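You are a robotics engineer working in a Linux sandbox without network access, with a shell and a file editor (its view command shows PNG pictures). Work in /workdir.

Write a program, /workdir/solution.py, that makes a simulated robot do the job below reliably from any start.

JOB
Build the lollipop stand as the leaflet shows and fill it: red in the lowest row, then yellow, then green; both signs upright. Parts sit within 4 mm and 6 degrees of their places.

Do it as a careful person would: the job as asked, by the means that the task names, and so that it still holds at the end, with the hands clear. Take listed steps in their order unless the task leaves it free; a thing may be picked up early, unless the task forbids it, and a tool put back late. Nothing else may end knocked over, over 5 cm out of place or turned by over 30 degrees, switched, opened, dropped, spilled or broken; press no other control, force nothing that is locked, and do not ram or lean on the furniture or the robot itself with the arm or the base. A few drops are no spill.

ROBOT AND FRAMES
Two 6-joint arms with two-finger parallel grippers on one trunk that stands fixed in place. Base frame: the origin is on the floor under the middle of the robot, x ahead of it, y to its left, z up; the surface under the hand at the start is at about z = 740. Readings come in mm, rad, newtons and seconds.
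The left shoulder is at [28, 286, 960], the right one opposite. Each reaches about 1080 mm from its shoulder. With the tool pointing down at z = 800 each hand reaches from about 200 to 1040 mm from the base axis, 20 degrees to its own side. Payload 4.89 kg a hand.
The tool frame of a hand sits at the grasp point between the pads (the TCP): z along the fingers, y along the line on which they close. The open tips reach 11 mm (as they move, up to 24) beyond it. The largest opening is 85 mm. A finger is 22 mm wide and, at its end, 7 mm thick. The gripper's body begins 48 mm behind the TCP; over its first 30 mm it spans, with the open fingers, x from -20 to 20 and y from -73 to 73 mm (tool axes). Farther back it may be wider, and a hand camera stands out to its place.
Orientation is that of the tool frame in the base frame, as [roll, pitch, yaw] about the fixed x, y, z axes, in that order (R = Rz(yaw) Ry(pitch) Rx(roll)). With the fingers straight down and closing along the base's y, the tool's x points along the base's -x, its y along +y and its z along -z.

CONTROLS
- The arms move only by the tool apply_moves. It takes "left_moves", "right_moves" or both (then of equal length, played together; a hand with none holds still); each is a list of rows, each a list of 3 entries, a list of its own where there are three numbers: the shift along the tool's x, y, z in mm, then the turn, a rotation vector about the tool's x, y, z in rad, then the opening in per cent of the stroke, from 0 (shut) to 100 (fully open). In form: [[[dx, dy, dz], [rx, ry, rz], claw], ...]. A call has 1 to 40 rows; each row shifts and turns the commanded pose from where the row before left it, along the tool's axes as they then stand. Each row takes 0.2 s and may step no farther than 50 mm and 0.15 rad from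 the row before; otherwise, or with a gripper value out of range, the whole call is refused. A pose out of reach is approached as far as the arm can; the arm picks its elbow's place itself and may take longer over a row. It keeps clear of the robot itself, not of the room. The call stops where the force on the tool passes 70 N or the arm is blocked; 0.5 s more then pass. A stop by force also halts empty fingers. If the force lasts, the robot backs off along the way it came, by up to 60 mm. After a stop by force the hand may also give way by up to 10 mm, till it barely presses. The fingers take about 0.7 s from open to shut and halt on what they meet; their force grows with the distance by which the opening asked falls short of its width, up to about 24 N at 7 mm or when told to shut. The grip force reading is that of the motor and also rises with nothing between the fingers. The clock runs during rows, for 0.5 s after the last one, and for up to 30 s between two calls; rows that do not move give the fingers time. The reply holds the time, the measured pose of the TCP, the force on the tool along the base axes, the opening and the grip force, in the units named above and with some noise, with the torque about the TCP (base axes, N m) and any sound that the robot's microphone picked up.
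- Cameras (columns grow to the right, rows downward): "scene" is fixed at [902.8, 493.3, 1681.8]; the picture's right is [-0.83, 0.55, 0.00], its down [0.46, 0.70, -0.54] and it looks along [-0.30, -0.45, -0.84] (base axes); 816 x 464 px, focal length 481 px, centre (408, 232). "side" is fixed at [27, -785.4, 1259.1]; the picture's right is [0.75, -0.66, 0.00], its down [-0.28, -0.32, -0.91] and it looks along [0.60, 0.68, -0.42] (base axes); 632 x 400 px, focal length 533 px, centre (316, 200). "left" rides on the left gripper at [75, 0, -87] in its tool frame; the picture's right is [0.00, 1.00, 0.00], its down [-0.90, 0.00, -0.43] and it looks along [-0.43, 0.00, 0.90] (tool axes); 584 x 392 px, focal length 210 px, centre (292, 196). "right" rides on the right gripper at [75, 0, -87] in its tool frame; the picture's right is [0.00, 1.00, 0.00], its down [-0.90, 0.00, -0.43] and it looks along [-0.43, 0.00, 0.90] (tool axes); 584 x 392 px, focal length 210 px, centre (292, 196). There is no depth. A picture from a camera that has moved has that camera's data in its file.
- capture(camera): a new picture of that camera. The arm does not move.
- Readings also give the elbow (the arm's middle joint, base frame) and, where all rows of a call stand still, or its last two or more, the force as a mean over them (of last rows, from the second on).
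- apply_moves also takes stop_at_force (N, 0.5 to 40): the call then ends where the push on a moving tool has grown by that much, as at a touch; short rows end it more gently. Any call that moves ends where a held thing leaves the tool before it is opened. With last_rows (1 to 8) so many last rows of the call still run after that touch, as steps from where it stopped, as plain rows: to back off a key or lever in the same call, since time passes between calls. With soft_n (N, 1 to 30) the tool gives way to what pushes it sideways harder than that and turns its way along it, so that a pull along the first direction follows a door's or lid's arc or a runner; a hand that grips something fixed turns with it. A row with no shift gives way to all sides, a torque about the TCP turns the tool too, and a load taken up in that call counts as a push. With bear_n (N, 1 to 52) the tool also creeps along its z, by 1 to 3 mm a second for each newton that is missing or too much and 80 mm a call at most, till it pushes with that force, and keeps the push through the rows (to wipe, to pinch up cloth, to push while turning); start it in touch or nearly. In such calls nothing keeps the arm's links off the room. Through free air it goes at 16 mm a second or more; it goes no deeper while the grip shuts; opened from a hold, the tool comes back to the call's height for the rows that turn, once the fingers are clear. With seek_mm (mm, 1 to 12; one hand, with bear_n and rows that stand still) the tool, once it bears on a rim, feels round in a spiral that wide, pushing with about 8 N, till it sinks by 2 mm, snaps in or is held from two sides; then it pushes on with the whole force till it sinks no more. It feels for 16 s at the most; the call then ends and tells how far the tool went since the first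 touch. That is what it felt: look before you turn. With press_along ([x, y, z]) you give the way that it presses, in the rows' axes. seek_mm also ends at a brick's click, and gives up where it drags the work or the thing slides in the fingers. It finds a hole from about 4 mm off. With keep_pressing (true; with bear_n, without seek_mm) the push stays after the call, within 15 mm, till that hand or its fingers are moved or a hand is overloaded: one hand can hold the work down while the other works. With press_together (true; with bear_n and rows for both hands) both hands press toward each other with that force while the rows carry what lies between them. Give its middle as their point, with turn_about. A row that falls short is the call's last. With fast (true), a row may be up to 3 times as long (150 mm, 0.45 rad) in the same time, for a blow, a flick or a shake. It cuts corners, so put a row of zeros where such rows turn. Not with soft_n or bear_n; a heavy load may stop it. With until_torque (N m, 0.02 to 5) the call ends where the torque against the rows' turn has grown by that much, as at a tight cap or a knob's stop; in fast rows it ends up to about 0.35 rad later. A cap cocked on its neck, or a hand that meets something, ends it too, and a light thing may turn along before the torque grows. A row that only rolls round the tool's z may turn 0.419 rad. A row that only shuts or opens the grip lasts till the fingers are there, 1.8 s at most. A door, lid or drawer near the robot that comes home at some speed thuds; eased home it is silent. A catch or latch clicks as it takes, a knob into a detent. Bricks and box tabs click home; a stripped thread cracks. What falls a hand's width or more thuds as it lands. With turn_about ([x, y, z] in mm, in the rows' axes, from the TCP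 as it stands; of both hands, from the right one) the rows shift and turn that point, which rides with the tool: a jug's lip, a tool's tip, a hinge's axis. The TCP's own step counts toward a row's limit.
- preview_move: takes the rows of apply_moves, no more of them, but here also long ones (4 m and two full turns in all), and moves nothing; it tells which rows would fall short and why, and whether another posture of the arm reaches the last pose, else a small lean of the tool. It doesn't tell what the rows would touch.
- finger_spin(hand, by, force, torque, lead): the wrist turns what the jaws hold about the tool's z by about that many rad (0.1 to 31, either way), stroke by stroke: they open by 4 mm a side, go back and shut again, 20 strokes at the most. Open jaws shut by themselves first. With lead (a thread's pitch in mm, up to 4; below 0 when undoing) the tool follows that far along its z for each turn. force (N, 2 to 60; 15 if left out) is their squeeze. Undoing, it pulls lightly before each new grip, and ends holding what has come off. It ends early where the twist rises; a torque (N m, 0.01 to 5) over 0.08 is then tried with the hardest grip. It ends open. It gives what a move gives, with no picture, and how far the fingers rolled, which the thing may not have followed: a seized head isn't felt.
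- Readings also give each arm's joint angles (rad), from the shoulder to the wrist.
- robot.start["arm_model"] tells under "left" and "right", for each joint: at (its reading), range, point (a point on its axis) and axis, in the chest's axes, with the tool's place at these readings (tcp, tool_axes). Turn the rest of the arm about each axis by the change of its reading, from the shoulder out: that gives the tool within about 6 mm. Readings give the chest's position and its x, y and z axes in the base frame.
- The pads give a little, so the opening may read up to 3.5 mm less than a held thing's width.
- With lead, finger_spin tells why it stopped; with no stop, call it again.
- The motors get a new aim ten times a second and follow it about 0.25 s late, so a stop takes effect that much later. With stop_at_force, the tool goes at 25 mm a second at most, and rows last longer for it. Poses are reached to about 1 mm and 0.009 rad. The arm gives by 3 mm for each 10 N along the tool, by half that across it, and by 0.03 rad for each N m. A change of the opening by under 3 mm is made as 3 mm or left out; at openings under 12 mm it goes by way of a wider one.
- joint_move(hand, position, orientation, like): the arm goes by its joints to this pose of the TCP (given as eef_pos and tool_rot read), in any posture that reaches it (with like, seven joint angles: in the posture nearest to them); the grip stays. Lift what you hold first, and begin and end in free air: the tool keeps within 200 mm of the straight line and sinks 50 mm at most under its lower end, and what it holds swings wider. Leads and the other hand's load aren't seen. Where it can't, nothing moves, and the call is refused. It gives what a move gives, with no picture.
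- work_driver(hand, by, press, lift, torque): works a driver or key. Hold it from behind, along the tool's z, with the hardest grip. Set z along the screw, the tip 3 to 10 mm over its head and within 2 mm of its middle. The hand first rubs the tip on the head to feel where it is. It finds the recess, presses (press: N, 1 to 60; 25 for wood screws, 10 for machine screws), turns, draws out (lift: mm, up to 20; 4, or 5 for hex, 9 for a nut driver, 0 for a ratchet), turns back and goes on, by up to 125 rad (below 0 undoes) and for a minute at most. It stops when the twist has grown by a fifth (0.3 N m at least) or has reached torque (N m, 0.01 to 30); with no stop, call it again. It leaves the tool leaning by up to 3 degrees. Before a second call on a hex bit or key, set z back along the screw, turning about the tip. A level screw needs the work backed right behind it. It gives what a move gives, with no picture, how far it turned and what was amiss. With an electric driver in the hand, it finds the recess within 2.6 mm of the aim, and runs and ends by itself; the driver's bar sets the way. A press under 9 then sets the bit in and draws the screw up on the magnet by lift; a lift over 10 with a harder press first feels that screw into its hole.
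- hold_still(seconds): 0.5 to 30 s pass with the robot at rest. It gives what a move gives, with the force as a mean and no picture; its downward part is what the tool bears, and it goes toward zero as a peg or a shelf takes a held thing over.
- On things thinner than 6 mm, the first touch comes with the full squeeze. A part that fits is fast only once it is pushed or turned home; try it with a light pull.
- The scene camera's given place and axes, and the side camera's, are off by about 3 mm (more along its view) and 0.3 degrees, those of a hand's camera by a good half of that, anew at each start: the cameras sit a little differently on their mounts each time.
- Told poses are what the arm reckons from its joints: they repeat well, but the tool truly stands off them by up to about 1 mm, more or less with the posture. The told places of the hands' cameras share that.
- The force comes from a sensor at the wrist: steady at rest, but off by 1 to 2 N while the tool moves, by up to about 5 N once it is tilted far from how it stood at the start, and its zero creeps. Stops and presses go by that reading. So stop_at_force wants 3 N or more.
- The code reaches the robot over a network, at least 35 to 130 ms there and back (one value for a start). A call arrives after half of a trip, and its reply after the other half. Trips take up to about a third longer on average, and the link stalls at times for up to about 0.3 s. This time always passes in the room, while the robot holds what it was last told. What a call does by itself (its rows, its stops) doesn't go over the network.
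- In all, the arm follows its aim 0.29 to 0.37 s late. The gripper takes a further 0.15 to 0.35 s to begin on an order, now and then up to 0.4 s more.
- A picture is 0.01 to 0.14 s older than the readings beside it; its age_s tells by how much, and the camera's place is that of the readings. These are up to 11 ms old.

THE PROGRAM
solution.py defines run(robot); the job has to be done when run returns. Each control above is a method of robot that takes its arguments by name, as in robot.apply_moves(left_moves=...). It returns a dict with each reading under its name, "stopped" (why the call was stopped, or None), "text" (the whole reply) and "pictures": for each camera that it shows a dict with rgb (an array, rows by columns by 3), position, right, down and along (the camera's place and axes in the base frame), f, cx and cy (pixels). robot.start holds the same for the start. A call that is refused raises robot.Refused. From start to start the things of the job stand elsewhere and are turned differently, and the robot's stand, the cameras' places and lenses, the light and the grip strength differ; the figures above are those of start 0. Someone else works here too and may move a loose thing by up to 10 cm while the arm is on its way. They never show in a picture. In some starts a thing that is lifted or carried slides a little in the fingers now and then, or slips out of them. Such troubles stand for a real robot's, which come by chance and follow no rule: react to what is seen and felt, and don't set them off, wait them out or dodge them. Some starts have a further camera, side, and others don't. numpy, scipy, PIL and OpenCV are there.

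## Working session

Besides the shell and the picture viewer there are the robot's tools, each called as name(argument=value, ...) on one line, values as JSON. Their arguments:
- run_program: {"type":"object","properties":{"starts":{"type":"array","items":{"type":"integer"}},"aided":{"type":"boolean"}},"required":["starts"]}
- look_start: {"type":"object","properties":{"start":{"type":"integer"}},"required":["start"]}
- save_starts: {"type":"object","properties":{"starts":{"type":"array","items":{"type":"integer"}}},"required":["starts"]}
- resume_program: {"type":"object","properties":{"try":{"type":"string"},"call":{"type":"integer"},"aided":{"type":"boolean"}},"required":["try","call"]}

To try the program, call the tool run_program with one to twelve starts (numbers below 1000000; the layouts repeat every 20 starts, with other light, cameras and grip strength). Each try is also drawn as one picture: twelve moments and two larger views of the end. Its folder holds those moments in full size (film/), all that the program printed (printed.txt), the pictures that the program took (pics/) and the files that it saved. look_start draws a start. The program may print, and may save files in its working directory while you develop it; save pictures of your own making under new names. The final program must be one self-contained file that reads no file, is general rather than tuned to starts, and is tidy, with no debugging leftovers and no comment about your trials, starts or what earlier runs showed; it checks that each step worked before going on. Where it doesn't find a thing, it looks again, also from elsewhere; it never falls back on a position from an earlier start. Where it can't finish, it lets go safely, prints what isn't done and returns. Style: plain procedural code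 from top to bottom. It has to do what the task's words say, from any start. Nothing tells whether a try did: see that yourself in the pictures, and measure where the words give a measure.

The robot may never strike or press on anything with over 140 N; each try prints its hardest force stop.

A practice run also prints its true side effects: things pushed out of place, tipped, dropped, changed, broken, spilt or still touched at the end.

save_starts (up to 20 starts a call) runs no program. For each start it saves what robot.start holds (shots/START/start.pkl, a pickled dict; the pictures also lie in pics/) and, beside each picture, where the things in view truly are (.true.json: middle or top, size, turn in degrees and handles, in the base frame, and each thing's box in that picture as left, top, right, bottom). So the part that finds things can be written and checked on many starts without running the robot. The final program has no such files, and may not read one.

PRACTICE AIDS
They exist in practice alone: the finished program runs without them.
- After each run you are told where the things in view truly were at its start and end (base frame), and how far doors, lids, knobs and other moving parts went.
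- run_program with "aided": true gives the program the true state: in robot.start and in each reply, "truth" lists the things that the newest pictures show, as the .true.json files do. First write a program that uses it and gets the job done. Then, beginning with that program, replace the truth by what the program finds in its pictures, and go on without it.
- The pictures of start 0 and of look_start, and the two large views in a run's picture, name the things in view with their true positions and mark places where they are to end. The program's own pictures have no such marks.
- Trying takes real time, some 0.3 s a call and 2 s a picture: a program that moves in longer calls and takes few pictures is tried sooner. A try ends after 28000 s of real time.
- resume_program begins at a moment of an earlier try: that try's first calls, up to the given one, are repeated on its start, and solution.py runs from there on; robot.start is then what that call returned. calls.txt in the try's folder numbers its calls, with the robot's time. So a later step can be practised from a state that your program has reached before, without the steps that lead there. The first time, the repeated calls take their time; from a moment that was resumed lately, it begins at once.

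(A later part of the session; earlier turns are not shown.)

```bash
        built = {f"cheek seat {n}": seat for n, seat in enumerate(CHEEK_SEATS)} | {f"rail seat {n}": seat for n, seat in enumerate(RAIL_SEATS)}
        built |= {name: seat for name, seat in hole_seats().items() if COLOURS.index(kind_of(name)) < COLOURS.index(colour)}
        for name in loose(colour):
            later = {other: T for other, T in things.items() if kind_of(other) not in ("cheek", "rail")}
            later |= {other: things["base"] @ seat for other, seat in built.items()}
            if np.linalg.norm(things[name][:3, 3] - things["base"][:3, 3]) < 260:
                grasps = placing_grasps(colour) + moving_grasps(name)
                now, then = (max([entry[0] for entry in rated_grasps(name, grasps, SIDES, world)], default=-20) for world in (things, later))
                LOG("site", name, things[name][:3, 3], round(now, 1), round(then, 1))  # dbg
                if then < min(4, now - 1):
                    move_aside(robot, [name], stances(colour + " lollipop 2"), later)


def stands(T, hole):
    return np.linalg.norm(T[:2, 3] - hole[:2, 3]) < 8 and abs(T[2, 3] - hole[2, 3]) < 5


def check_holes(robot):
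    """Looks at the rows and notes in which holes a lollipop stands; returns the pictures."""
    middle, front = carry(things["base"], (0, 0, 120)), heading(-things["base"][:3, 0])
    views = look(robot, by_reach(middle)[0], middle, front + np.array([-60, 0, 60]), 35, 220)
    for name, seat in hole_seats().items():
        T, wrapper, stick = fit_lollipop(views, kind_of(name), things["base"] @ seat, (3, 3, 3, 0, 0))
        LOG("hole", name, round(wrapper, 2), round(stick, 2), six(inverse(things["base"] @ seat) @ T), off(name, T))  # dbg
        if wrapper > 0.6 and stands(T, things["base"] @ seat):
            things[name], seats[name] = T, inverse(things["base"]) @ T
        elif name in seats:
            del things[name], seats[name]
    return views


def plant(robot, way):
    """Stands the held lollipop in its hole."""
    side, name, hand = way["side"], way["name"], hands[way["side"]]
    seat = inverse(things["base"]) @ way["target"]
    view = take_picture(robot, side)
    held, wrapper, stick = fit_across_sight(view, kind_of(name), view["tool"] @ inverse(hand["grasp"]), 6)
    LOG("held", round(wrapper, 2), round(stick, 2), (inverse(view["tool"]) @ held)[:3, 3], six(hand["grasp"] @ inverse(view["tool"]) @ held), off(name, held))  # dbg
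    if wrapper < 0.7:
        raise Setback("it is not seen in the fingers")
    hand["grasp"] = inverse(held) @ view["tool"]
    bring(robot, side, way["target"])
    slide(robot, side, shift(z=HOLE_DEPTH + 11) @ way["target"] @ hand["grasp"])
    view = take_picture(robot, side)
    held, wrapper, stick = fit_across_sight(view, kind_of(name), view["tool"] @ inverse(hand["grasp"]), 0.01)  # dbg
    LOG("hover", round(wrapper, 2), round(stick, 2), six(hand["grasp"] @ inverse(view["tool"]) @ held), off(name, held))  # dbg
    dots = np.vstack([carry(seats[rail], RAIL_HOLES) for rail in seats if kind_of(rail) == "rail"])
    hiding = others(*(other for other in things if kind_of(other) not in COLOURS))
    base, rings = fit_dots([without(view, hiding, 1)], dots, things["base"], "blue", 6, 2 * FLAT)
    LOG("rings", rings, six(inverse(things["base"]) @ base))  # dbg
    if rings:
        set_base(base)
    else:
        check_base([view])
    hole = things["base"] @ seat
    for radius, angle in [(0, 0)] + [(2.2, a) for a in (0, 180, 90, 270)] + [(4.2, a) for a in range(0, 360, 60)]:
        goal = hole @ turn("z", angle) @ shift(radius) @ turn("z", -angle) @ hand["grasp"]
        slide(robot, side, shift(z=HOLE_DEPTH + 7) @ goal)
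        left = lower(robot, side, shift(z=1.5) @ goal, 7)
        LOG("left", radius, angle, round(left, 1))  # dbg
        if left < 7:
            let_go(robot, side)
            things[name] = hole
            return
        slide(robot, side, shift(z=10) @ hand["pose"])
    raise Setback("the stick does not find the hole")


def fill_hole(robot, hole_name):
    """One attempt at standing a loose lollipop in a hole, unless one is there."""
    if hole_name in seats:
        return
    colour = kind_of(hole_name)
    way = best_plan(loose(colour), stances(hole_name))
    if way is None or way["merit"] < 1.5 and not snags:
        move_aside(robot, [way["name"]] if way else loose(colour), stances(hole_name), things)
        way = best_plan(loose(colour), stances(hole_name))
    if way is None:
        raise Setback("no grasp is free")
    take(robot, way)
    plant(robot, way)
    T, wrapper, stick = fit_across_sight(take_picture(robot, way["side"]), colour, things[way["name"]], 0)
    LOG("stands", round(wrapper, 2), round(stick, 2), six(inverse(things[way["name"]]) @ T), off(colour, T))  # dbg
    if wrapper < 0.55 or not stands(T, things[way["name"]]):
        raise Setback("it does not stand in its hole")
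    del things[way["name"]]
    things[hole_name], seats[hole_name] = T, inverse(things["base"]) @ T


# ---------------------------------------------------------------- the job

def persist(robot, what, kind, step, *arguments):
    """Does a step; after a setback it frees the hands, looks again and tries anew."""
    LOG("=====", what)  # dbg
    snags.clear()
    for attempt in range(8):
        try:
            if attempt:
                find_again(robot, kind, attempt)
            return step(robot, *arguments)
        except Setback as trouble:
            print(f"{what}: {trouble}")
            LOG("!!!!!", what, trouble)  # dbg
            recover(robot)
    raise Setback(what)


def fill_rows(robot):
    """Fills the empty holes until a look at the rows shows a lollipop in each."""
    for _ in range(3):
        for name in hole_seats():
            persist(robot, name, kind_of(name), fill_hole, name)
        persist(robot, "the check of the rows", None, check_holes)
        if all(name in seats for name in hole_seats()):
            return
    raise Setback("filling the rows")


def run(robot):
    for side in SIDES:
        hands[side] = {"opening": 85.0, "holds": None, "engaged": False, "width": 0.0}
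    note(robot.start)
    for side, hand in hands.items():
        hand["mount"] = inverse(hand["pose"]) @ camera_frame(robot.start["pictures"][side])
    try:
        for attempt in range(4):
            try:
                learn_table(robot, attempt)
                break
            except Setback as trouble:
                print(f"looking over the table: {trouble}")
                recover(robot)
        else:
            raise Setback("finding the parts")
        persist(robot, "clearing the site", None, clear_site)
        for seat in CHEEK_SEATS:
            persist(robot, "a cheek", "cheek", fit_in, "cheek", seat)
        persist(robot, "the price plate", "plate", fit_in, "plate", PLATE_SEAT)
        for seat in RAIL_SEATS:
            persist(robot, "a rail", "rail", fit_in, "rail", across_cheeks(seat))
        fill_rows(robot)
        persist(robot, "the sign", "sign", fit_in, "sign", across_cheeks(SIGN_SEAT))
        fill_rows(robot)
        print("The stand is built and filled.")
    except Setback as trouble:
        print(f"Not done: {trouble}, and the steps after it.")
    for side in SIDES:
        try:
            go(robot, side, REST[side], 85)
        except Setback as trouble:
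            print(f"The {side} arm is not at rest: {trouble}")
EOF
python - <<'EOF'
s=open('/workdir/p5.py').read()
s=s.replace('''    while not find_rails(views) and kind == "rail" and not fallen:
        find_fallen(robot, next(f"rail {n}" for n in (1, 2, 3) if f"rail {n}" not in things), views)
        break
''','''    if not find_rails(views) and kind == "rail":
        find_fallen(robot, next(f"rail {n}" for n in (1, 2, 3) if f"rail {n}" not in things), views)
''')
open('/workdir/p5.py','w').write(s)
EOF
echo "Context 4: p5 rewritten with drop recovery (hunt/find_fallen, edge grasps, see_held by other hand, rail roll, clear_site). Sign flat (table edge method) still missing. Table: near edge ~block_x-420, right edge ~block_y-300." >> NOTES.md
./build.sh p1.py p2.py p3.py dbg.py p4.py p5.py
cat > t8.py <<'EOF'
exec(open('rep.py').read())
for side in SIDES: hands[side]={"opening": 85.0, "holds": None, "engaged": False, "width": 0.0,'pose':REST[side]}
for s,name in ((5,'rail 9'),(7,'rail 9'),(4,'plate')):
    D=rundir(22,s)[0]; M=metas(D); F=pics(D)
    ks=[k for k,m in enumerate(M) if m['who'].startswith('survey')][-6:]
    V=[load(D,k,M,F) for k in ks]; state(V[-1]); LAST['p']={'truth':sum((v['truth'] for v in V),[])}
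    kind=kind_of(name)
    alike = [other for other in things if other != name and (kind == "rail" or kind_of(other) not in ("base", "rack", "block"))]
    hiding = [piece for other in alike if other != "base" for piece in pieces_of(other, things[other])]
    t=time.time(); T,sc=hunt([without(v,hiding) for v in V],kind); print(s,round(sc,2),six(T),off(name,T),time.time()-t)
    if kind=='rail':
        things[name]=T@turned(name,'x',90); t=time.time(); w=aside_plan(name,None,things); print(w and (w['side'],w['merit'],six(w['grasp']),six(w['target'])),time.time()-t)
for s in (1,6):
    D=rundir(22,s)[0]; M=metas(D); F=pics(D); v=load(D,15,M,F); state(v)
    def move_aside(robot,names,targets,world):
        t=time.time(); w=aside_plan(names[0],targets,world); print('  aside',w and (w['side'],w['merit'],w['width'],w['target'][:3,3]),time.time()-t)
    t=time.time(); clear_site(None); print(time.time()-t)
EOF
python t8.py
```

```text
5 0.86 [452.7  56.4 739.5  -0.6   0.5  96.6] truth[ 0.3 -1.3  0. ]t90 2.4262518882751465
('left', np.float64(6.999293283667826), array([  -0. ,   28.5,   12.5,    0. ,  127.3, -127.3]), array([420. , 192.6, 748.4,  38. ,   0. ,   0. ])) 0.6474847793579102
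7 0.85 [519.4 232.1 739.2   0.3  -0.2  97.9] truth[-0.9  0.6  0.3]t90 2.3307957649230957
('left', np.float64(6.996191663627524), array([ 0. , 28.5, 12.5, 90. ,  0. ,  0. ]), array([500. , 246.8, 748.4,   0. ,  58.6, 170.2])) 0.39984798431396484
4 0.55 [649.6  44.  773.2 -33.7  39.4 -81.3] truth[ 0.2 14.4  3.1]t0 0.9365243911743164
site green 2 [743.5   9.3 752.5] 7.0 7.0
site green 4 [763.2 -90.  752.5] 7.0 7.0
site yellow 1 [ 725.9 -158.9  752.5] 6.1 6.1
site yellow 2 [ 462.1 -136.3  752.5] 7.0 7.0
site yellow 3 [ 675.7 -132.2  752.5] 1.6 0.4
  aside ('right', np.float64(1.6480876696084512), 25, array([ 460. , -285.4,  753.5])) 0.8959720134735107
site red 1 [458.3 105.3 752.5] 7.0 7.0
site red 2 [ 388.9 -107.9  752.5] 7.0 7.0
17.394549131393433
site green 1 [ 795.3 -212.2  752.5] 6.6 6.5
site green 2 [ 815.7 -116.9  752.5] 6.6 6.6
site yellow 1 [835.2 -16.5 752.5] 7.0 7.0
site yellow 2 [ 659.7 -278.5  752.5] 4.9 1.1
  aside ('right', np.float64(4.8946000000000005), 4, array([ 500. , -315.5,  753.5])) 1.028893232345581
site yellow 4 [ 440.1 -148.9  752.5] 7.0 7.0
site red 1 [ 770.  -329.   752.5] 5.1 5.1
11.110410928726196
```

```bash
cd /workdir && ls && wc -l p*.py dbg.py && cat build.sh lg.sh
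```

```text
__pycache__
build.sh
dbg.py
exp.py
exp_asm.py
geo.py
kin.py
lg.sh
lib0.py
mont.py
off.py
ortho.py
p1.py
p2.py
p3.py
p4.py
p5.py
pics
rep.py
res.py
runs
shots
solution.py
start0
t1.py
t2.py
t3.py
t4.py
t5.py
t6.py
t7.py
t8.py
tr.py
v
  155 p1.py
  167 p2.py
  477 p3.py
  340 p4.py
  581 p5.py
   31 dbg.py
 1751 total
#!/bin/bash
# build.sh file... : concatenates
cat "$@" > /workdir/solution.py && python -m py_compile /workdir/solution.py
#!/bin/bash
# lg.sh rundir : log without moves and detections
grep -v '^   [.#]' runs/$1/log.txt | grep -v '^\(green\|red\|yellow\) \[' | grep -v '^\(leaflet\|block\|slot\|rail [01]\)'
```

```bash
cd /workdir && cat p5.py
```

```text
# ---------------------------------------------------------------- choosing a grasp
# A grasp is (cost, the tool's frame in the thing's frame, opening before it, width held).

STAND_OFF = 70.0
RISE = {"cheek": 50, "plate": 50, "rail": 50, "sign": 68, "green": 45, "yellow": 45, "red": 45}
MOUTH = {"cheek": 12, "plate": 12, "rail": 13, "sign": 30}


def face_grasps(kind):
    """Grasps from above on a part's faces; deep ones near its centre of mass cost least."""
    width, middle, heights, offsets, openings = {
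        "cheek": (6, -21, (54, 58, 62, 66, 70), (0,), (20, 15)), "plate": (4, 0, (25, 30), (0, 18, -18), (20, 14)),
        "rail": (24, 0, (12.5, 16, 20), (0, 20, -20, 46, -46), (40, 32)), "sign": (4, 0, (48, 56, 64), (0,), (20, 14)),
    }[kind]
    return [(0.25 * (z - heights[0]) + 0.06 * abs(offset) + 0.04 * abs(tilt) + 0.15 * (openings[0] - opening),
             shift(middle + offset, 0, z) @ turn("z", flip) @ turn("y", tilt) @ DOWN @ shift(z=-14), opening, width)
            for z in heights for offset in offsets for tilt in (0, 15, -15, 25, -25, 45, -45) for flip in (0, 180) for opening in openings]


def edge_grasps(kind, slants):
    """Grasps on the side edges of a part that lies on its face, with the hand slanted toward the part's top."""
    spans = {"cheek": ((0, -41, 82, 62), (2, -62, 125, 20)), "plate": ((0, 0, 33, 80),)}.get(kind, ())
    grasps = []
    for (cost, x, z, width), face, slant, flip, depth in itertools.product(spans, (1, -1), slants, (90, -90), (6, 0.5)):
        G = turn("x", face * (slant - 90)) @ turn("z", flip) @ DOWN
        corner = min(carry(G, [(a, 0, tip_reach(width)) for a in (-11, 11)]), key=lambda point: face * point[1] - 0.01 * point[2])
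        grasps.append((6 + cost + 0.05 * abs(slant) - 0.2 * depth, shift(*([x, -face * depth, z] - corner)) @ G, min(width + 12, 85), width))
    return grasps


def by_edges(way):
    return abs(way["grasp"][0, 1]) > 0.9 and kind_of(way["name"]) in PAINT


def placing_grasps(kind):
    """Grasps from which a thing can be put in its place; a lollipop's are on the ball, slanted from its stick."""
    if kind not in COLOURS:
        return face_grasps(kind) + edge_grasps(kind, (20, 32, 45))
    return [(0.06 * abs(slant - 43) + 2.0 * bool(flip) + 0.15 * (40 - opening),
             turn("z", roll) @ turn("y", -slant) @ shift(3, 0, -16) @ turn("z", flip), opening, 25)
            for slant in (31, 41, 51, 61) for roll in range(0, 360, 15) for flip in (0, 180) for opening in (40, 33)]


def moving_grasps(name):
    """All grasps by which a thing can be taken as it lies."""
    kind, T = kind_of(name), things[name]
    if kind in PAINT:
        return edge_grasps(kind, (0, 20, -20, 40, -40))
    if kind == "rail":
        return [(0.03 * abs(x) + 0.04 * abs(tilt) + 0.15 * (40 - opening), turned(name, "x", rail_roll(name)) @ shift(x, 0, 17)
                 @ turn("z", flip) @ turn("y", tilt) @ DOWN @ shift(z=-24), opening, 24.5)
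                for x in range(-75, 76, 15) for tilt in (0, 20, -20) for flip in (0, 180) for opening in (40, 32)]
    leans = [(0, 0)] + list(itertools.product((18, 36), range(0, 360, 45)))
    grasps = [(0.02 * lean + 0.4 * (depth - 16) + 0.15 * (40 - opening), inverse(T) @ shift(*T[:3, 3]) @ turn("z", toward)
               @ turn("y", lean) @ turn("z", roll) @ DOWN @ shift(z=-depth), opening, 25)
              for lean, toward in leans for roll in range(0, 360, 20) for depth in (16, 22, 26) for opening in (40, 32)]
    return grasps + [(1.5 + 0.05 * (along - 38) + 0.15 * (20 - opening), shift(z=along) @ turn("z", roll) @ turn("y", -slant)
                      @ shift(z=-21) @ turn("z", flip), opening, 4)
                     for along in (38, 50, 60) for slant in (81, 100) for roll in range(-30, 31, 15) for flip in (0, 180) for opening in (20, 13)]


def rail_roll(name):
    """The quarter turns about its length that a rail lacks to be upright."""
    return max((0, 90, -90, 180), key=lambda roll: (things[name] @ turn("x", roll))[2, 2])


def release_opening(width):
    return float(np.clip(width + 8, 14, 85))


def room_at(side, poses, opening, width, obstacles, own=()):
    """The least clearance of a hand that comes to each pose open and leaves it upward shut, or the other way round."""
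    poses = np.array(poses)
    room = np.where(clearance(side, poses, width, TABLE_TOP) > 0.3, 99.0, -99.0)
    steps = [(poses @ shift(z=-back), opening, obstacles + list(own)) for back in (0, 12, 25, 45, STAND_OFF)]
    for moved, gap, solids in steps + [(shift(z=up) @ poses, width, obstacles) for up in (0, 25, 68)]:
        room[room > 0] = np.minimum(room[room > 0], clearance(side, moved[room > 0], gap, solids))
    return room


def rated_grasps(name, grasps, sides, world):
    """The grasps that are free, as (merit, side, grasp), the best first."""
    T, rated = world[name], []
    for side, sizes in itertools.product(sides, {grasp[2:] for grasp in grasps}):
        group = [grasp for grasp in grasps if grasp[2:] == sizes and (T @ grasp[1])[2, 2] < -0.35]
        if group:
            rooms = room_at(side, [T @ grasp[1] for grasp in group], *sizes, surroundings(side, name, world), solids_of(name, T))
            for room, grasp in zip(rooms, group):
                if room > 1:
                    tool = T @ grasp[1]
                    failures = sum(sum(apart(tool, snag)) < 25 for snag in snags)
                    rated.append((min(room, 7) - grasp[0] - 3 * abs(tool[2, 1]) - 0.5 * sides.index(side) - 3 * failures, side, grasp))
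    return sorted(rated, key=lambda entry: -entry[0])


def plan(name, grasps, targets, sides=None, world=None, rated=None):
    """The best way to bring a thing to one of the targets, or None."""
    world, best = world or things, None
    rise = shift(z=RISE[kind_of(name)])
    for merit, side, (_, G, opening, width) in (rated or rated_grasps(name, grasps, sides or by_reach(world[name][:3, 3]), world))[:60]:
        if best and merit <= best["merit"]:
            break
        obstacles, ends = surroundings(side, name, world), [target @ G for target in targets]
        rooms = room_at(side, ends, release_opening(width), width, obstacles)
        merits = np.where(rooms > 1.5, merit - np.maximum(4 - rooms, 0) - np.linspace(0, 2, len(targets)) * (len(targets) > 2), -99)
        for k in np.argsort(-merits)[:3]:
            if rooms[k] < 1.5 or best and merits[k] <= best["merit"]:
                break
            if route(side, rise @ world[name] @ G, rise @ ends[k], width, TABLE_TOP + obstacles, load_of(name, G)):
                best = {"name": name, "side": side, "grasp": G, "opening": opening, "width": width, "target": targets[k], "merit": merits[k]}
    return best


def best_plan(names, targets):
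    plans = [plan(name, placing_grasps(kind_of(name)), targets) for name in names]
    return max((way for way in plans if way), key=lambda way: way["merit"], default=None)


def spare_places(name, world):
    """Free places where a thing could be laid on the table, the nearest first.

    A rail that is not upright is set on its edge, so that it tips a quarter turn toward upright.
    """
    kind = kind_of(name)
    if kind in COLOURS:
        rests, yaws = [pointing((0, 0, BALL), (np.sqrt(STICK ** 2 - (BALL - STICK_RADIUS) ** 2), 0, STICK_RADIUS - BALL))], (0, 40, -40, 80, -80)
    else:
        rolls = (90, -90) if kind in PAINT else (52 * np.sign(rail_roll(name)) - rail_roll(name),)
        rests, yaws = [turn("x", roll) @ shift(*-middle_of(name)) for roll in rolls], range(0, 360, 30)
        rests = [shift(z=-np.min(pieces_of(name, rest), (0, 1))[2]) @ rest for rest in rests]
    spots = itertools.product(np.arange(420, things["leaflet"][0, 3] - 90, 40), np.arange(things["block"][1, 3] - 200, 400, 40))
    places = np.array([lying(x, y, yaw) @ rest for x, y in spots for yaw in yaws for rest in rests])
    places = places[nearness(placed(places, solids_of(name, np.eye(4))), surroundings("left", name, {**things, **world}), 60) > 45]
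    far = np.linalg.norm(places[:, :3, 3] - things[name][:3, 3], axis=1)
    return places[np.argsort(far + np.random.default_rng(len(snags)).uniform(0, 150, len(far)))]


def aside_plan(name, targets, world):
    """A way to lay a thing down where, in a world, it can be taken to one of the targets; or None."""
    kind, ways = kind_of(name), []
    rated = rated_grasps(name, moving_grasps(name), by_reach(things[name][:3, 3]), things)
    for place in spare_places(name, world)[:60] if rated else ():
        later = {"merit": 7} if kind == "rail" else plan(name, placing_grasps(kind), targets, world={**world, name: place})
        rolls = range(0, 360, 10) if kind in COLOURS else (0,)
        way = later and plan(name, None, [shift(z=1) @ place @ turn("z", roll) for roll in rolls], rated=rated[:20 + len(ways) * 10])
        if way:
            ways.append((way["merit"] + later["merit"], way))
            if len(ways) > 7 or later["merit"] > 6 and way["merit"] > rated[0][0] - 2:
                break
    return max(ways, key=lambda entry: entry[0], default=(0, None))[1]


# ---------------------------------------------------------------- taking and putting down

def last_look(robot, side, name):
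    """Makes sure from the stand-off that a rail or a lollipop still lies where it was seen."""
    if kind_of(name) in COLOURS:
        T, wrapper, stick = fit_lollipop([take_picture(robot, side)], kind_of(name), things[name], (3, 3, 0, 1.5, 1.5))
        LOG("pre", round(wrapper, 2), round(stick, 2), six(inverse(things[name]) @ T), off(name, T))  # dbg
        if wrapper < 0.7 or apart(T, things[name])[0] > 7:
            raise Setback("it is not where it was seen")
        things[name] = T
    elif kind_of(name) == "rail" and things[name][2, 2] > 0.9:
        if fit_dots([take_picture(robot, side)], RAIL_HOLES, things[name], "blue", 6, 2 * FLAT, 5)[1] < 2:
            raise Setback("it is not where it was seen")


def take(robot, way):
    """Goes to a thing, grips it and lifts it clear."""
    side, name = way["side"], way["name"]
    LOG("way", side, name, round(way["merit"], 1), six(way["grasp"]), way["opening"], things[name][:3, 3])  # dbg
    hand = hands[side]
    snags.append(things[name] @ way["grasp"])
    go(robot, side, snags[-1] @ shift(z=-STAND_OFF), way["opening"])
    last_look(robot, side, name)
    goal = things[name] @ way["grasp"]
    hand.update(width=way["width"], engaged=True)
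    stop = slide(robot, side, goal @ shift(z=-45), stop_at_force=8) or slide(robot, side, goal, 8, stop_at_force=8)
    if stop and apart(hand["pose"], goal)[0] > 4:
        raise Setback("the fingers met something on their way")
    if by_edges(way):
        advance = tip_reach(way["width"]) - tip_reach(way["opening"])
        lower(robot, side, shift(z=-5 - advance) @ goal, 4, 1)
        slide(robot, side, hand["pose"] @ shift(z=-advance - 0.3))
    if abs(grip(robot, side, 0) - way["width"]) > 2.5:
        raise Setback("the fingers did not close on it")
    snags.pop()
    grasp = way["grasp"] @ shift(*(carry(inverse(goal), hand["pose"][:3, 3]) * [1, 0, 1]))
    hand.update(holds=name, grasp=grasp, taken_from=things[name])
    if name in racked:
        racked.remove(name)
    if slide(robot, side, shift(z=RISE[kind_of(name)]) @ hand["pose"], 8):
        raise Setback("it did not come free")


def bring(robot, side, target):
    """Carries the held thing to a place above a target."""
    go(robot, side, shift(z=RISE[kind_of(hands[side]["holds"])]) @ target @ hands[side]["grasp"])


def lower(robot, side, goal, force=6, step=3):
    """Goes down to a pose, or until something is touched; returns the height that is left."""
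    slide(robot, side, goal, step, stop_at_force=force)
    return hands[side]["pose"][2, 3] - goal[2, 3]


def let_go(robot, side):
    """Opens the fingers and draws the hand back."""
    hand = hands[side]
    hand.update(holds=None, engaged=False)
    grip(robot, side, release_opening(max(hand["width"], hand["gap"] - 2)))
    slide(robot, side, hand["pose"] @ shift(z=-STAND_OFF), 12)


def put_down(robot, side, target):
    bring(robot, side, target)
    lower(robot, side, shift(z=-2) @ target @ hands[side]["grasp"], 4)
    let_go(robot, side)


def move_aside(robot, names, targets, world):
    """Lays one of the things down anew, so that it can be taken to one of the targets."""
    way = next(filter(None, (aside_plan(name, targets, world) for name in names)), None)
    if way is None:
        raise Setback("no grasp is free")
    take(robot, way)
    put_down(robot, way["side"], way["target"])
    if kind_of(way["name"]) in COLOURS:
        things[way["name"]] = pointing(way["target"][:3, 3] - UP, way["target"][:3, 2])


def recover(robot):
    """After a setback: puts back what a hand still holds, and frees the hands."""
    for side, hand in hands.items():
        try:
            if hand["holds"]:
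                slide(robot, side, shift(z=25) @ hand["pose"], 8, stop_at_force=15)
                put_down(robot, side, hand["taken_from"])
        except Setback as trouble:
            print(f"It could not be put back: {trouble}")
            if hand["holds"]:
                lower(robot, side, shift(z=TABLE - hand["pose"][2, 3]) @ hand["pose"])
        if hand["engaged"]:
            let_go(robot, side)
        if not route(side, hand["pose"], REST[side], hand["gap"], TABLE_TOP + surroundings(side)):
            slide(robot, side, shift(z=50) @ hand["pose"], 12, stop_at_force=8)


def find_again(robot, kind, attempt):
    """Looks over the whole table for the base and for the loose things."""
    views = survey(robot, attempt)
    find_base(views)
    find_block(views)
    if racked:
        find_rack(views)
    if kind in COLOURS:
        views += check_holes(robot)
    fallen.clear()
    if not find_rails(views) and kind == "rail":
        find_fallen(robot, next(f"rail {n}" for n in (1, 2, 3) if f"rail {n}" not in things), views)
    for name in [name for name in IN_RACK if kind_of(name) == kind and name not in seats][:1]:
        find_fallen(robot, name, views)
    for colour in COLOURS:
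        find_lollipops(views, colour)


# ---------------------------------------------------------------- building the stand

def fit_part(views, name):
    """A part's frame as the pictures show it, and whether they show it well."""
    T, kind = things[name], kind_of(name)
    if kind == "rail":
        views = [without(view, others(*(n for n in things if kind_of(n) in ("cheek", "rail", "rack", "block"))), 1) for view in views]
        T, rings = fit_dots(views, RAIL_HOLES, T, "blue", 6, (5, 5, 5, 0.5, 4, 3))
        LOG("fit", name, rings, six(T), off(name, T))  # dbg
        return T, rings >= max(4, 2.4 * len(views))
    standing = T[2, 2] > 0.98 and not any(hand["holds"] for hand in hands.values())
    if standing:
        T = T @ turned(name, "x", np.degrees(np.arcsin(T[2, 1])) * -(kind == "plate"))
    sights = [(uncovered(view, name), SHAPES[kind], PAINT[kind]) for view in views]
    T, share, _ = fit_outline(sights, T, (5, 5, 5, 0.15 if standing and kind == "plate" else 2, 3, 3), WIDE)
    LOG("fit", name, round(share, 2), six(T), off(name, T))  # dbg
    return T, share > 0.5


def measure(robot, side, name):
    """Looks at a part from several sides and notes where it really is."""
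    middle, along = carry(things[name], middle_of(name)), heading(things[name][:3, 0])
    if kind_of(name) == "rail":
        views = look(robot, side, middle, (along + 90, along - 90), 22, 200)
    else:
        views = look(robot, side, middle, along + np.array([55, 125, 235, 305]), 38, 240)
    T, seen = fit_part(views, name)
    if not seen:
        raise Setback("it is not where it should be")
    things[name] = T
    return views


def check_base(views):
    """Notes the base's place as the pictures show it."""
    base, share = fit_base(views)
    if share < 0.45:
        raise Setback("the base is not where it was")
    set_base(base)


def see_held(robot, side):
    """Lets the other hand see how a flat part lies in the fingers, and where the base is from there."""
    hand, name = hands[side], hands[side]["holds"]
    middle, along = carry(things[name], middle_of(name)), heading(things[name][:3, 0])
    views = look(robot, OTHER[side], middle, along + np.array([50, 90, 130, 230, 270, 310]), 52, 300)
    go(robot, OTHER[side], REST[OTHER[side]], 85)
    views = [without(view, [corners_of(body) for body in arm_solids(side, hand["pose"], hand["gap"])], 1) for view in views]
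    pivots = np.array([shift(z=-sag) @ hand["pose"] @ turn("y", angle) @ inverse(hand["grasp"]) for angle in range(-70, 71, 7) for sag in (0, 12, 25)])
    things[name] = hunt([without(view, others(name, "rack", "block")) for view in views], kind_of(name), pivots)[0]
    things[name], seen = fit_part(views, name)
    LOG("peer", len(views), six(hand["grasp"] @ inverse(hand["pose"]) @ things[name]))  # dbg
    if not seen:
        raise Setback("it is not seen in the fingers")
    hand["grasp"] = inverse(things[name]) @ hand["pose"]
    check_base(views)


def see_held_rail(robot, side):
    """Sees how a rail lies in the fingers."""
    hand, view = hands[side], take_picture(robot, side)
    held, rings = fit_dots([view], RAIL_HOLES, view["tool"] @ inverse(hand["grasp"]), "blue", 6, (4, 0.3, 5, 0.2, 3, 0.3), 10)
    LOG("held", rings, six(hand["grasp"] @ inverse(view["tool"]) @ held), off("rail", held))  # dbg
    hand["grasp"] = inverse(held) @ view["tool"]


def across_cheeks(seat):
    """A seat that spans the cheeks, moved to where the cheeks really stand."""
    points = [carry(seats[name], carry(inverse(nominal), seat[:3, 3] + [0, nominal[1, 3], 0]))
              for name, nominal in zip(sorted((n for n in seats if kind_of(n) == "cheek"), key=lambda n: seats[n][1, 3]), CHEEK_SEATS)]
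    return lying(*np.mean(points, 0)[:2], heading(points[1] - points[0]), seat[2, 3])


def sits(name, seat):
    """Whether a part is in a seat on the base, either way round."""
    middle = shift(*middle_of(name))
    errors = [apart(things[name] @ middle, things["base"] @ seat @ turn("z", flip) @ middle) for flip in (0, 180)]
    return any(distance < 3.3 and angle < (4 if name == "plate" else 2.5) for distance, angle in errors)


def feel_in(robot, side, seat, tries):
    """Lowers the held part into its seat, at small offsets where it does not go straight in; returns whether it went in."""
    hand, kind = hands[side], kind_of(hands[side]["holds"])
    mouth, weight = MOUTH[kind], 1.1 if kind == "cheek" else 0.7
    offsets = sorted(itertools.product((0, -1.2, 1.2, -2.4, 2.4), (0, 1.1, -1.1, 2.2, -2.2)), key=lambda o: np.hypot(o[0], weight * o[1]))
    over = things["base"] @ seat @ hand["grasp"]
    slide(robot, side, shift(z=RISE[kind] - 3) @ over)
    if slide(robot, side, shift(z=mouth + 8) @ over, 2, stop_at_force=4):
        tries = 0
    for offset in offsets[:tries]:
        goal = things["base"] @ seat @ shift(*offset) @ hand["grasp"]
        slide(robot, side, shift(z=max(mouth + 3, hand["pose"][2, 3] - goal[2, 3] - 3 * (offset == (0, 0)))) @ goal)
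        left = lower(robot, side, shift(z=-3) @ goal, 4, 1) - 3
        LOG("left", offset, round(left, 1), (inverse(things["base"] @ seat) @ things[hand["holds"]])[:2, 3])  # dbg
        if left < (3 if kind == "rail" else 7):
            return True
        slide(robot, side, shift(z=3) @ hand["pose"])
    slide(robot, side, shift(z=RISE[kind]) @ over, 8)
    return False


def insert_part(robot, way):
    """Brings the held part to its seat and lets go of it there."""
    side, kind, seat = way["side"], kind_of(way["name"]), inverse(things["base"]) @ way["target"]
    for attempt in range(int(by_edges(way)), 3):
        bring(robot, side, things["base"] @ seat)
        if kind == "rail":
            see_held_rail(robot, side)
        elif attempt:
            see_held(robot, side)
            bring(robot, side, things["base"] @ seat)
        if feel_in(robot, side, seat, 15 if attempt else 7):
            return let_go(robot, side)
    raise Setback("it does not go in")


def fit_in(robot, kind, seat):
    """One attempt at putting a loose part of a kind in a seat."""
    def targets():
        return [things["base"] @ seat @ turn("z", flip) for flip in ((0,) if kind == "cheek" else (0, 180))]

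    name = next((name for name in loose(kind) if sits(name, seat)), None)
    if name is None:
        names = [name for name in loose(kind) if name in fallen] or sorted(loose(kind))[:1 if kind == "cheek" else 3]
        way = best_plan([name for name in names if kind != "rail" or rail_roll(name) == 0], targets())
        if way is None:
            move_aside(robot, names, targets(), things)
            raise Setback("it had to be laid down anew")
        name, side = way["name"], way["side"]
        check_base(look(robot, side, carry(things["base"], seat[:3, 3] * [0, 0, 0.5]), heading(things["base"][:3, 0]) + np.array([0, 120, 240]), 20, 280))
        measure(robot, side, name)
        way = plan(name, placing_grasps(kind), targets(), [side])
        if way is None:
            raise Setback("no grasp is free")
        take(robot, way)
        insert_part(robot, way)
        things[name] = way["target"]
    else:
        side = by_reach(things[name][:3, 3])[0]
    check_base(measure(robot, side, name))
    LOG("sits", six(inverse(things["base"] @ seat) @ things[name]))  # dbg
    if not sits(name, seat):
        raise Setback("it does not sit right")
    seats[name] = inverse(things["base"]) @ things[name]


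# ---------------------------------------------------------------- filling the stand

def hole_seats():
    """For the lollipop of each hole, by its name: how it stands on the base. The top row comes first."""
    rails = [seat if seat[1, 0] > 0 else seat @ turn("z", 180) for name, seat in seats.items() if kind_of(name) == "rail"]
    return {f"{colour} lollipop {n + 1}": shift(*carry(rail, hole + UP * (STICK - HOLE_DEPTH))) @ turn("z", 180) @ DOWN
            for colour, rail in zip(COLOURS, sorted(rails or RAIL_SEATS, key=lambda seat: -seat[2, 3])) for n, hole in enumerate(RAIL_HOLES)}


def stances(hole_name):
    """How a lollipop may be held over its hole: best from the front of the stand."""
    return [things["base"] @ hole_seats()[hole_name] @ turn("z", swing) for swing in sorted(range(-165, 181, 15), key=abs)]


def clear_site(robot):
    """Moves away the lollipops that the stand, once built, would hem in."""
    for colour in COLOURS:
        built = {f"cheek seat {n}": seat for n, seat in enumerate(CHEEK_SEATS)} | {f"rail seat {n}": seat for n, seat in enumerate(RAIL_SEATS)}
        built |= {name: seat for name, seat in hole_seats().items() if COLOURS.index(kind_of(name)) < COLOURS.index(colour)}
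        for name in loose(colour):
            later = {other: T for other, T in things.items() if kind_of(other) not in ("cheek", "rail")}
            later |= {other: things["base"] @ seat for other, seat in built.items()}
            if np.linalg.norm(things[name][:3, 3] - things["base"][:3, 3]) < 260:
                grasps = placing_grasps(colour) + moving_grasps(name)
                now, then = (max([entry[0] for entry in rated_grasps(name, grasps, SIDES, world)], default=-20) for world in (things, later))
                LOG("site", name, things[name][:3, 3], round(now, 1), round(then, 1))  # dbg
                if then < min(4, now - 1):
                    move_aside(robot, [name], stances(colour + " lollipop 2"), later)


def stands(T, hole):
    return np.linalg.norm(T[:2, 3] - hole[:2, 3]) < 8 and abs(T[2, 3] - hole[2, 3]) < 5


def check_holes(robot):
    """Looks at the rows and notes in which holes a lollipop stands; returns the pictures."""
    middle, front = carry(things["base"], (0, 0, 120)), heading(-things["base"][:3, 0])
    views = look(robot, by_reach(middle)[0], middle, front + np.array([-60, 0, 60]), 35, 220)
    for name, seat in hole_seats().items():
        T, wrapper, stick = fit_lollipop(views, kind_of(name), things["base"] @ seat, (3, 3, 3, 0, 0))
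        LOG("hole", name, round(wrapper, 2), round(stick, 2), six(inverse(things["base"] @ seat) @ T), off(name, T))  # dbg
        if wrapper > 0.6 and stands(T, things["base"] @ seat):
            things[name], seats[name] = T, inverse(things["base"]) @ T
        elif name in seats:
            del things[name], seats[name]
    return views


def plant(robot, way):
    """Stands the held lollipop in its hole."""
    side, name, hand = way["side"], way["name"], hands[way["side"]]
    seat = inverse(things["base"]) @ way["target"]
    view = take_picture(robot, side)
    held, wrapper, stick = fit_across_sight(view, kind_of(name), view["tool"] @ inverse(hand["grasp"]), 6)
    LOG("held", round(wrapper, 2), round(stick, 2), (inverse(view["tool"]) @ held)[:3, 3], six(hand["grasp"] @ inverse(view["tool"]) @ held), off(name, held))  # dbg
    if wrapper < 0.7:
        raise Setback("it is not seen in the fingers")
    hand["grasp"] = inverse(held) @ view["tool"]
    bring(robot, side, way["target"])
    slide(robot, side, shift(z=HOLE_DEPTH + 11) @ way["target"] @ hand["grasp"])
    view = take_picture(robot, side)
    held, wrapper, stick = fit_across_sight(view, kind_of(name), view["tool"] @ inverse(hand["grasp"]), 0.01)  # dbg
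    LOG("hover", round(wrapper, 2), round(stick, 2), six(hand["grasp"] @ inverse(view["tool"]) @ held), off(name, held))  # dbg
    dots = np.vstack([carry(seats[rail], RAIL_HOLES) for rail in seats if kind_of(rail) == "rail"])
    hiding = others(*(other for other in things if kind_of(other) not in COLOURS))
    base, rings = fit_dots([without(view, hiding, 1)], dots, things["base"], "blue", 6, 2 * FLAT)
    LOG("rings", rings, six(inverse(things["base"]) @ base))  # dbg
    if rings:
        set_base(base)
    else:
        check_base([view])
    hole = things["base"] @ seat
    for radius, angle in [(0, 0)] + [(2.2, a) for a in (0, 180, 90, 270)] + [(4.2, a) for a in range(0, 360, 60)]:
        goal = hole @ turn("z", angle) @ shift(radius) @ turn("z", -angle) @ hand["grasp"]
        slide(robot, side, shift(z=HOLE_DEPTH + 7) @ goal)
        left = lower(robot, side, shift(z=1.5) @ goal, 7)
        LOG("left", radius, angle, round(left, 1))  # dbg
        if left < 7:
            let_go(robot, side)
            things[name] = hole
            return
        slide(robot, side, shift(z=10) @ hand["pose"])
    raise Setback("the stick does not find the hole")


def fill_hole(robot, hole_name):
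    """One attempt at standing a loose lollipop in a hole, unless one is there."""
    if hole_name in seats:
        return
    colour = kind_of(hole_name)
    way = best_plan(loose(colour), stances(hole_name))
    if way is None or way["merit"] < 1.5 and not snags:
        move_aside(robot, [way["name"]] if way else loose(colour), stances(hole_name), things)
        way = best_plan(loose(colour), stances(hole_name))
    if way is None:
        raise Setback("no grasp is free")
    take(robot, way)
    plant(robot, way)
    T, wrapper, stick = fit_across_sight(take_picture(robot, way["side"]), colour, things[way["name"]], 0)
    LOG("stands", round(wrapper, 2), round(stick, 2), six(inverse(things[way["name"]]) @ T), off(colour, T))  # dbg
    if wrapper < 0.55 or not stands(T, things[way["name"]]):
        raise Setback("it does not stand in its hole")
    del things[way["name"]]
    things[hole_name], seats[hole_name] = T, inverse(things["base"]) @ T


# ---------------------------------------------------------------- the job

def persist(robot, what, kind, step, *arguments):
    """Does a step; after a setback it frees the hands, looks again and tries anew."""
    LOG("=====", what)  # dbg
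    snags.clear()
    for attempt in range(8):
        try:
            if attempt:
                find_again(robot, kind, attempt)
            return step(robot, *arguments)
        except Setback as trouble:
            print(f"{what}: {trouble}")
            LOG("!!!!!", what, trouble)  # dbg
            recover(robot)
    raise Setback(what)


def fill_rows(robot):
    """Fills the empty holes until a look at the rows shows a lollipop in each."""
    for _ in range(3):
        for name in hole_seats():
            persist(robot, name, kind_of(name), fill_hole, name)
        persist(robot, "the check of the rows", None, check_holes)
        if all(name in seats for name in hole_seats()):
            return
    raise Setback("filling the rows")


def run(robot):
    for side in SIDES:
        hands[side] = {"opening": 85.0, "holds": None, "engaged": False, "width": 0.0}
    note(robot.start)
    for side, hand in hands.items():
        hand["mount"] = inverse(hand["pose"]) @ camera_frame(robot.start["pictures"][side])
    try:
        for attempt in range(4):
            try:
                learn_table(robot, attempt)
                break
            except Setback as trouble:
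                print(f"looking over the table: {trouble}")
                recover(robot)
        else:
            raise Setback("finding the parts")
        persist(robot, "clearing the site", None, clear_site)
        for seat in CHEEK_SEATS:
            persist(robot, "a cheek", "cheek", fit_in, "cheek", seat)
        persist(robot, "the price plate", "plate", fit_in, "plate", PLATE_SEAT)
        for seat in RAIL_SEATS:
            persist(robot, "a rail", "rail", fit_in, "rail", across_cheeks(seat))
        fill_rows(robot)
        persist(robot, "the sign", "sign", fit_in, "sign", across_cheeks(SIGN_SEAT))
        fill_rows(robot)
        print("The stand is built and filled.")
    except Setback as trouble:
        print(f"Not done: {trouble}, and the steps after it.")
    for side in SIDES:
        try:
            go(robot, side, REST[side], 85)
        except Setback as trouble:
            print(f"The {side} arm is not at rest: {trouble}")
```

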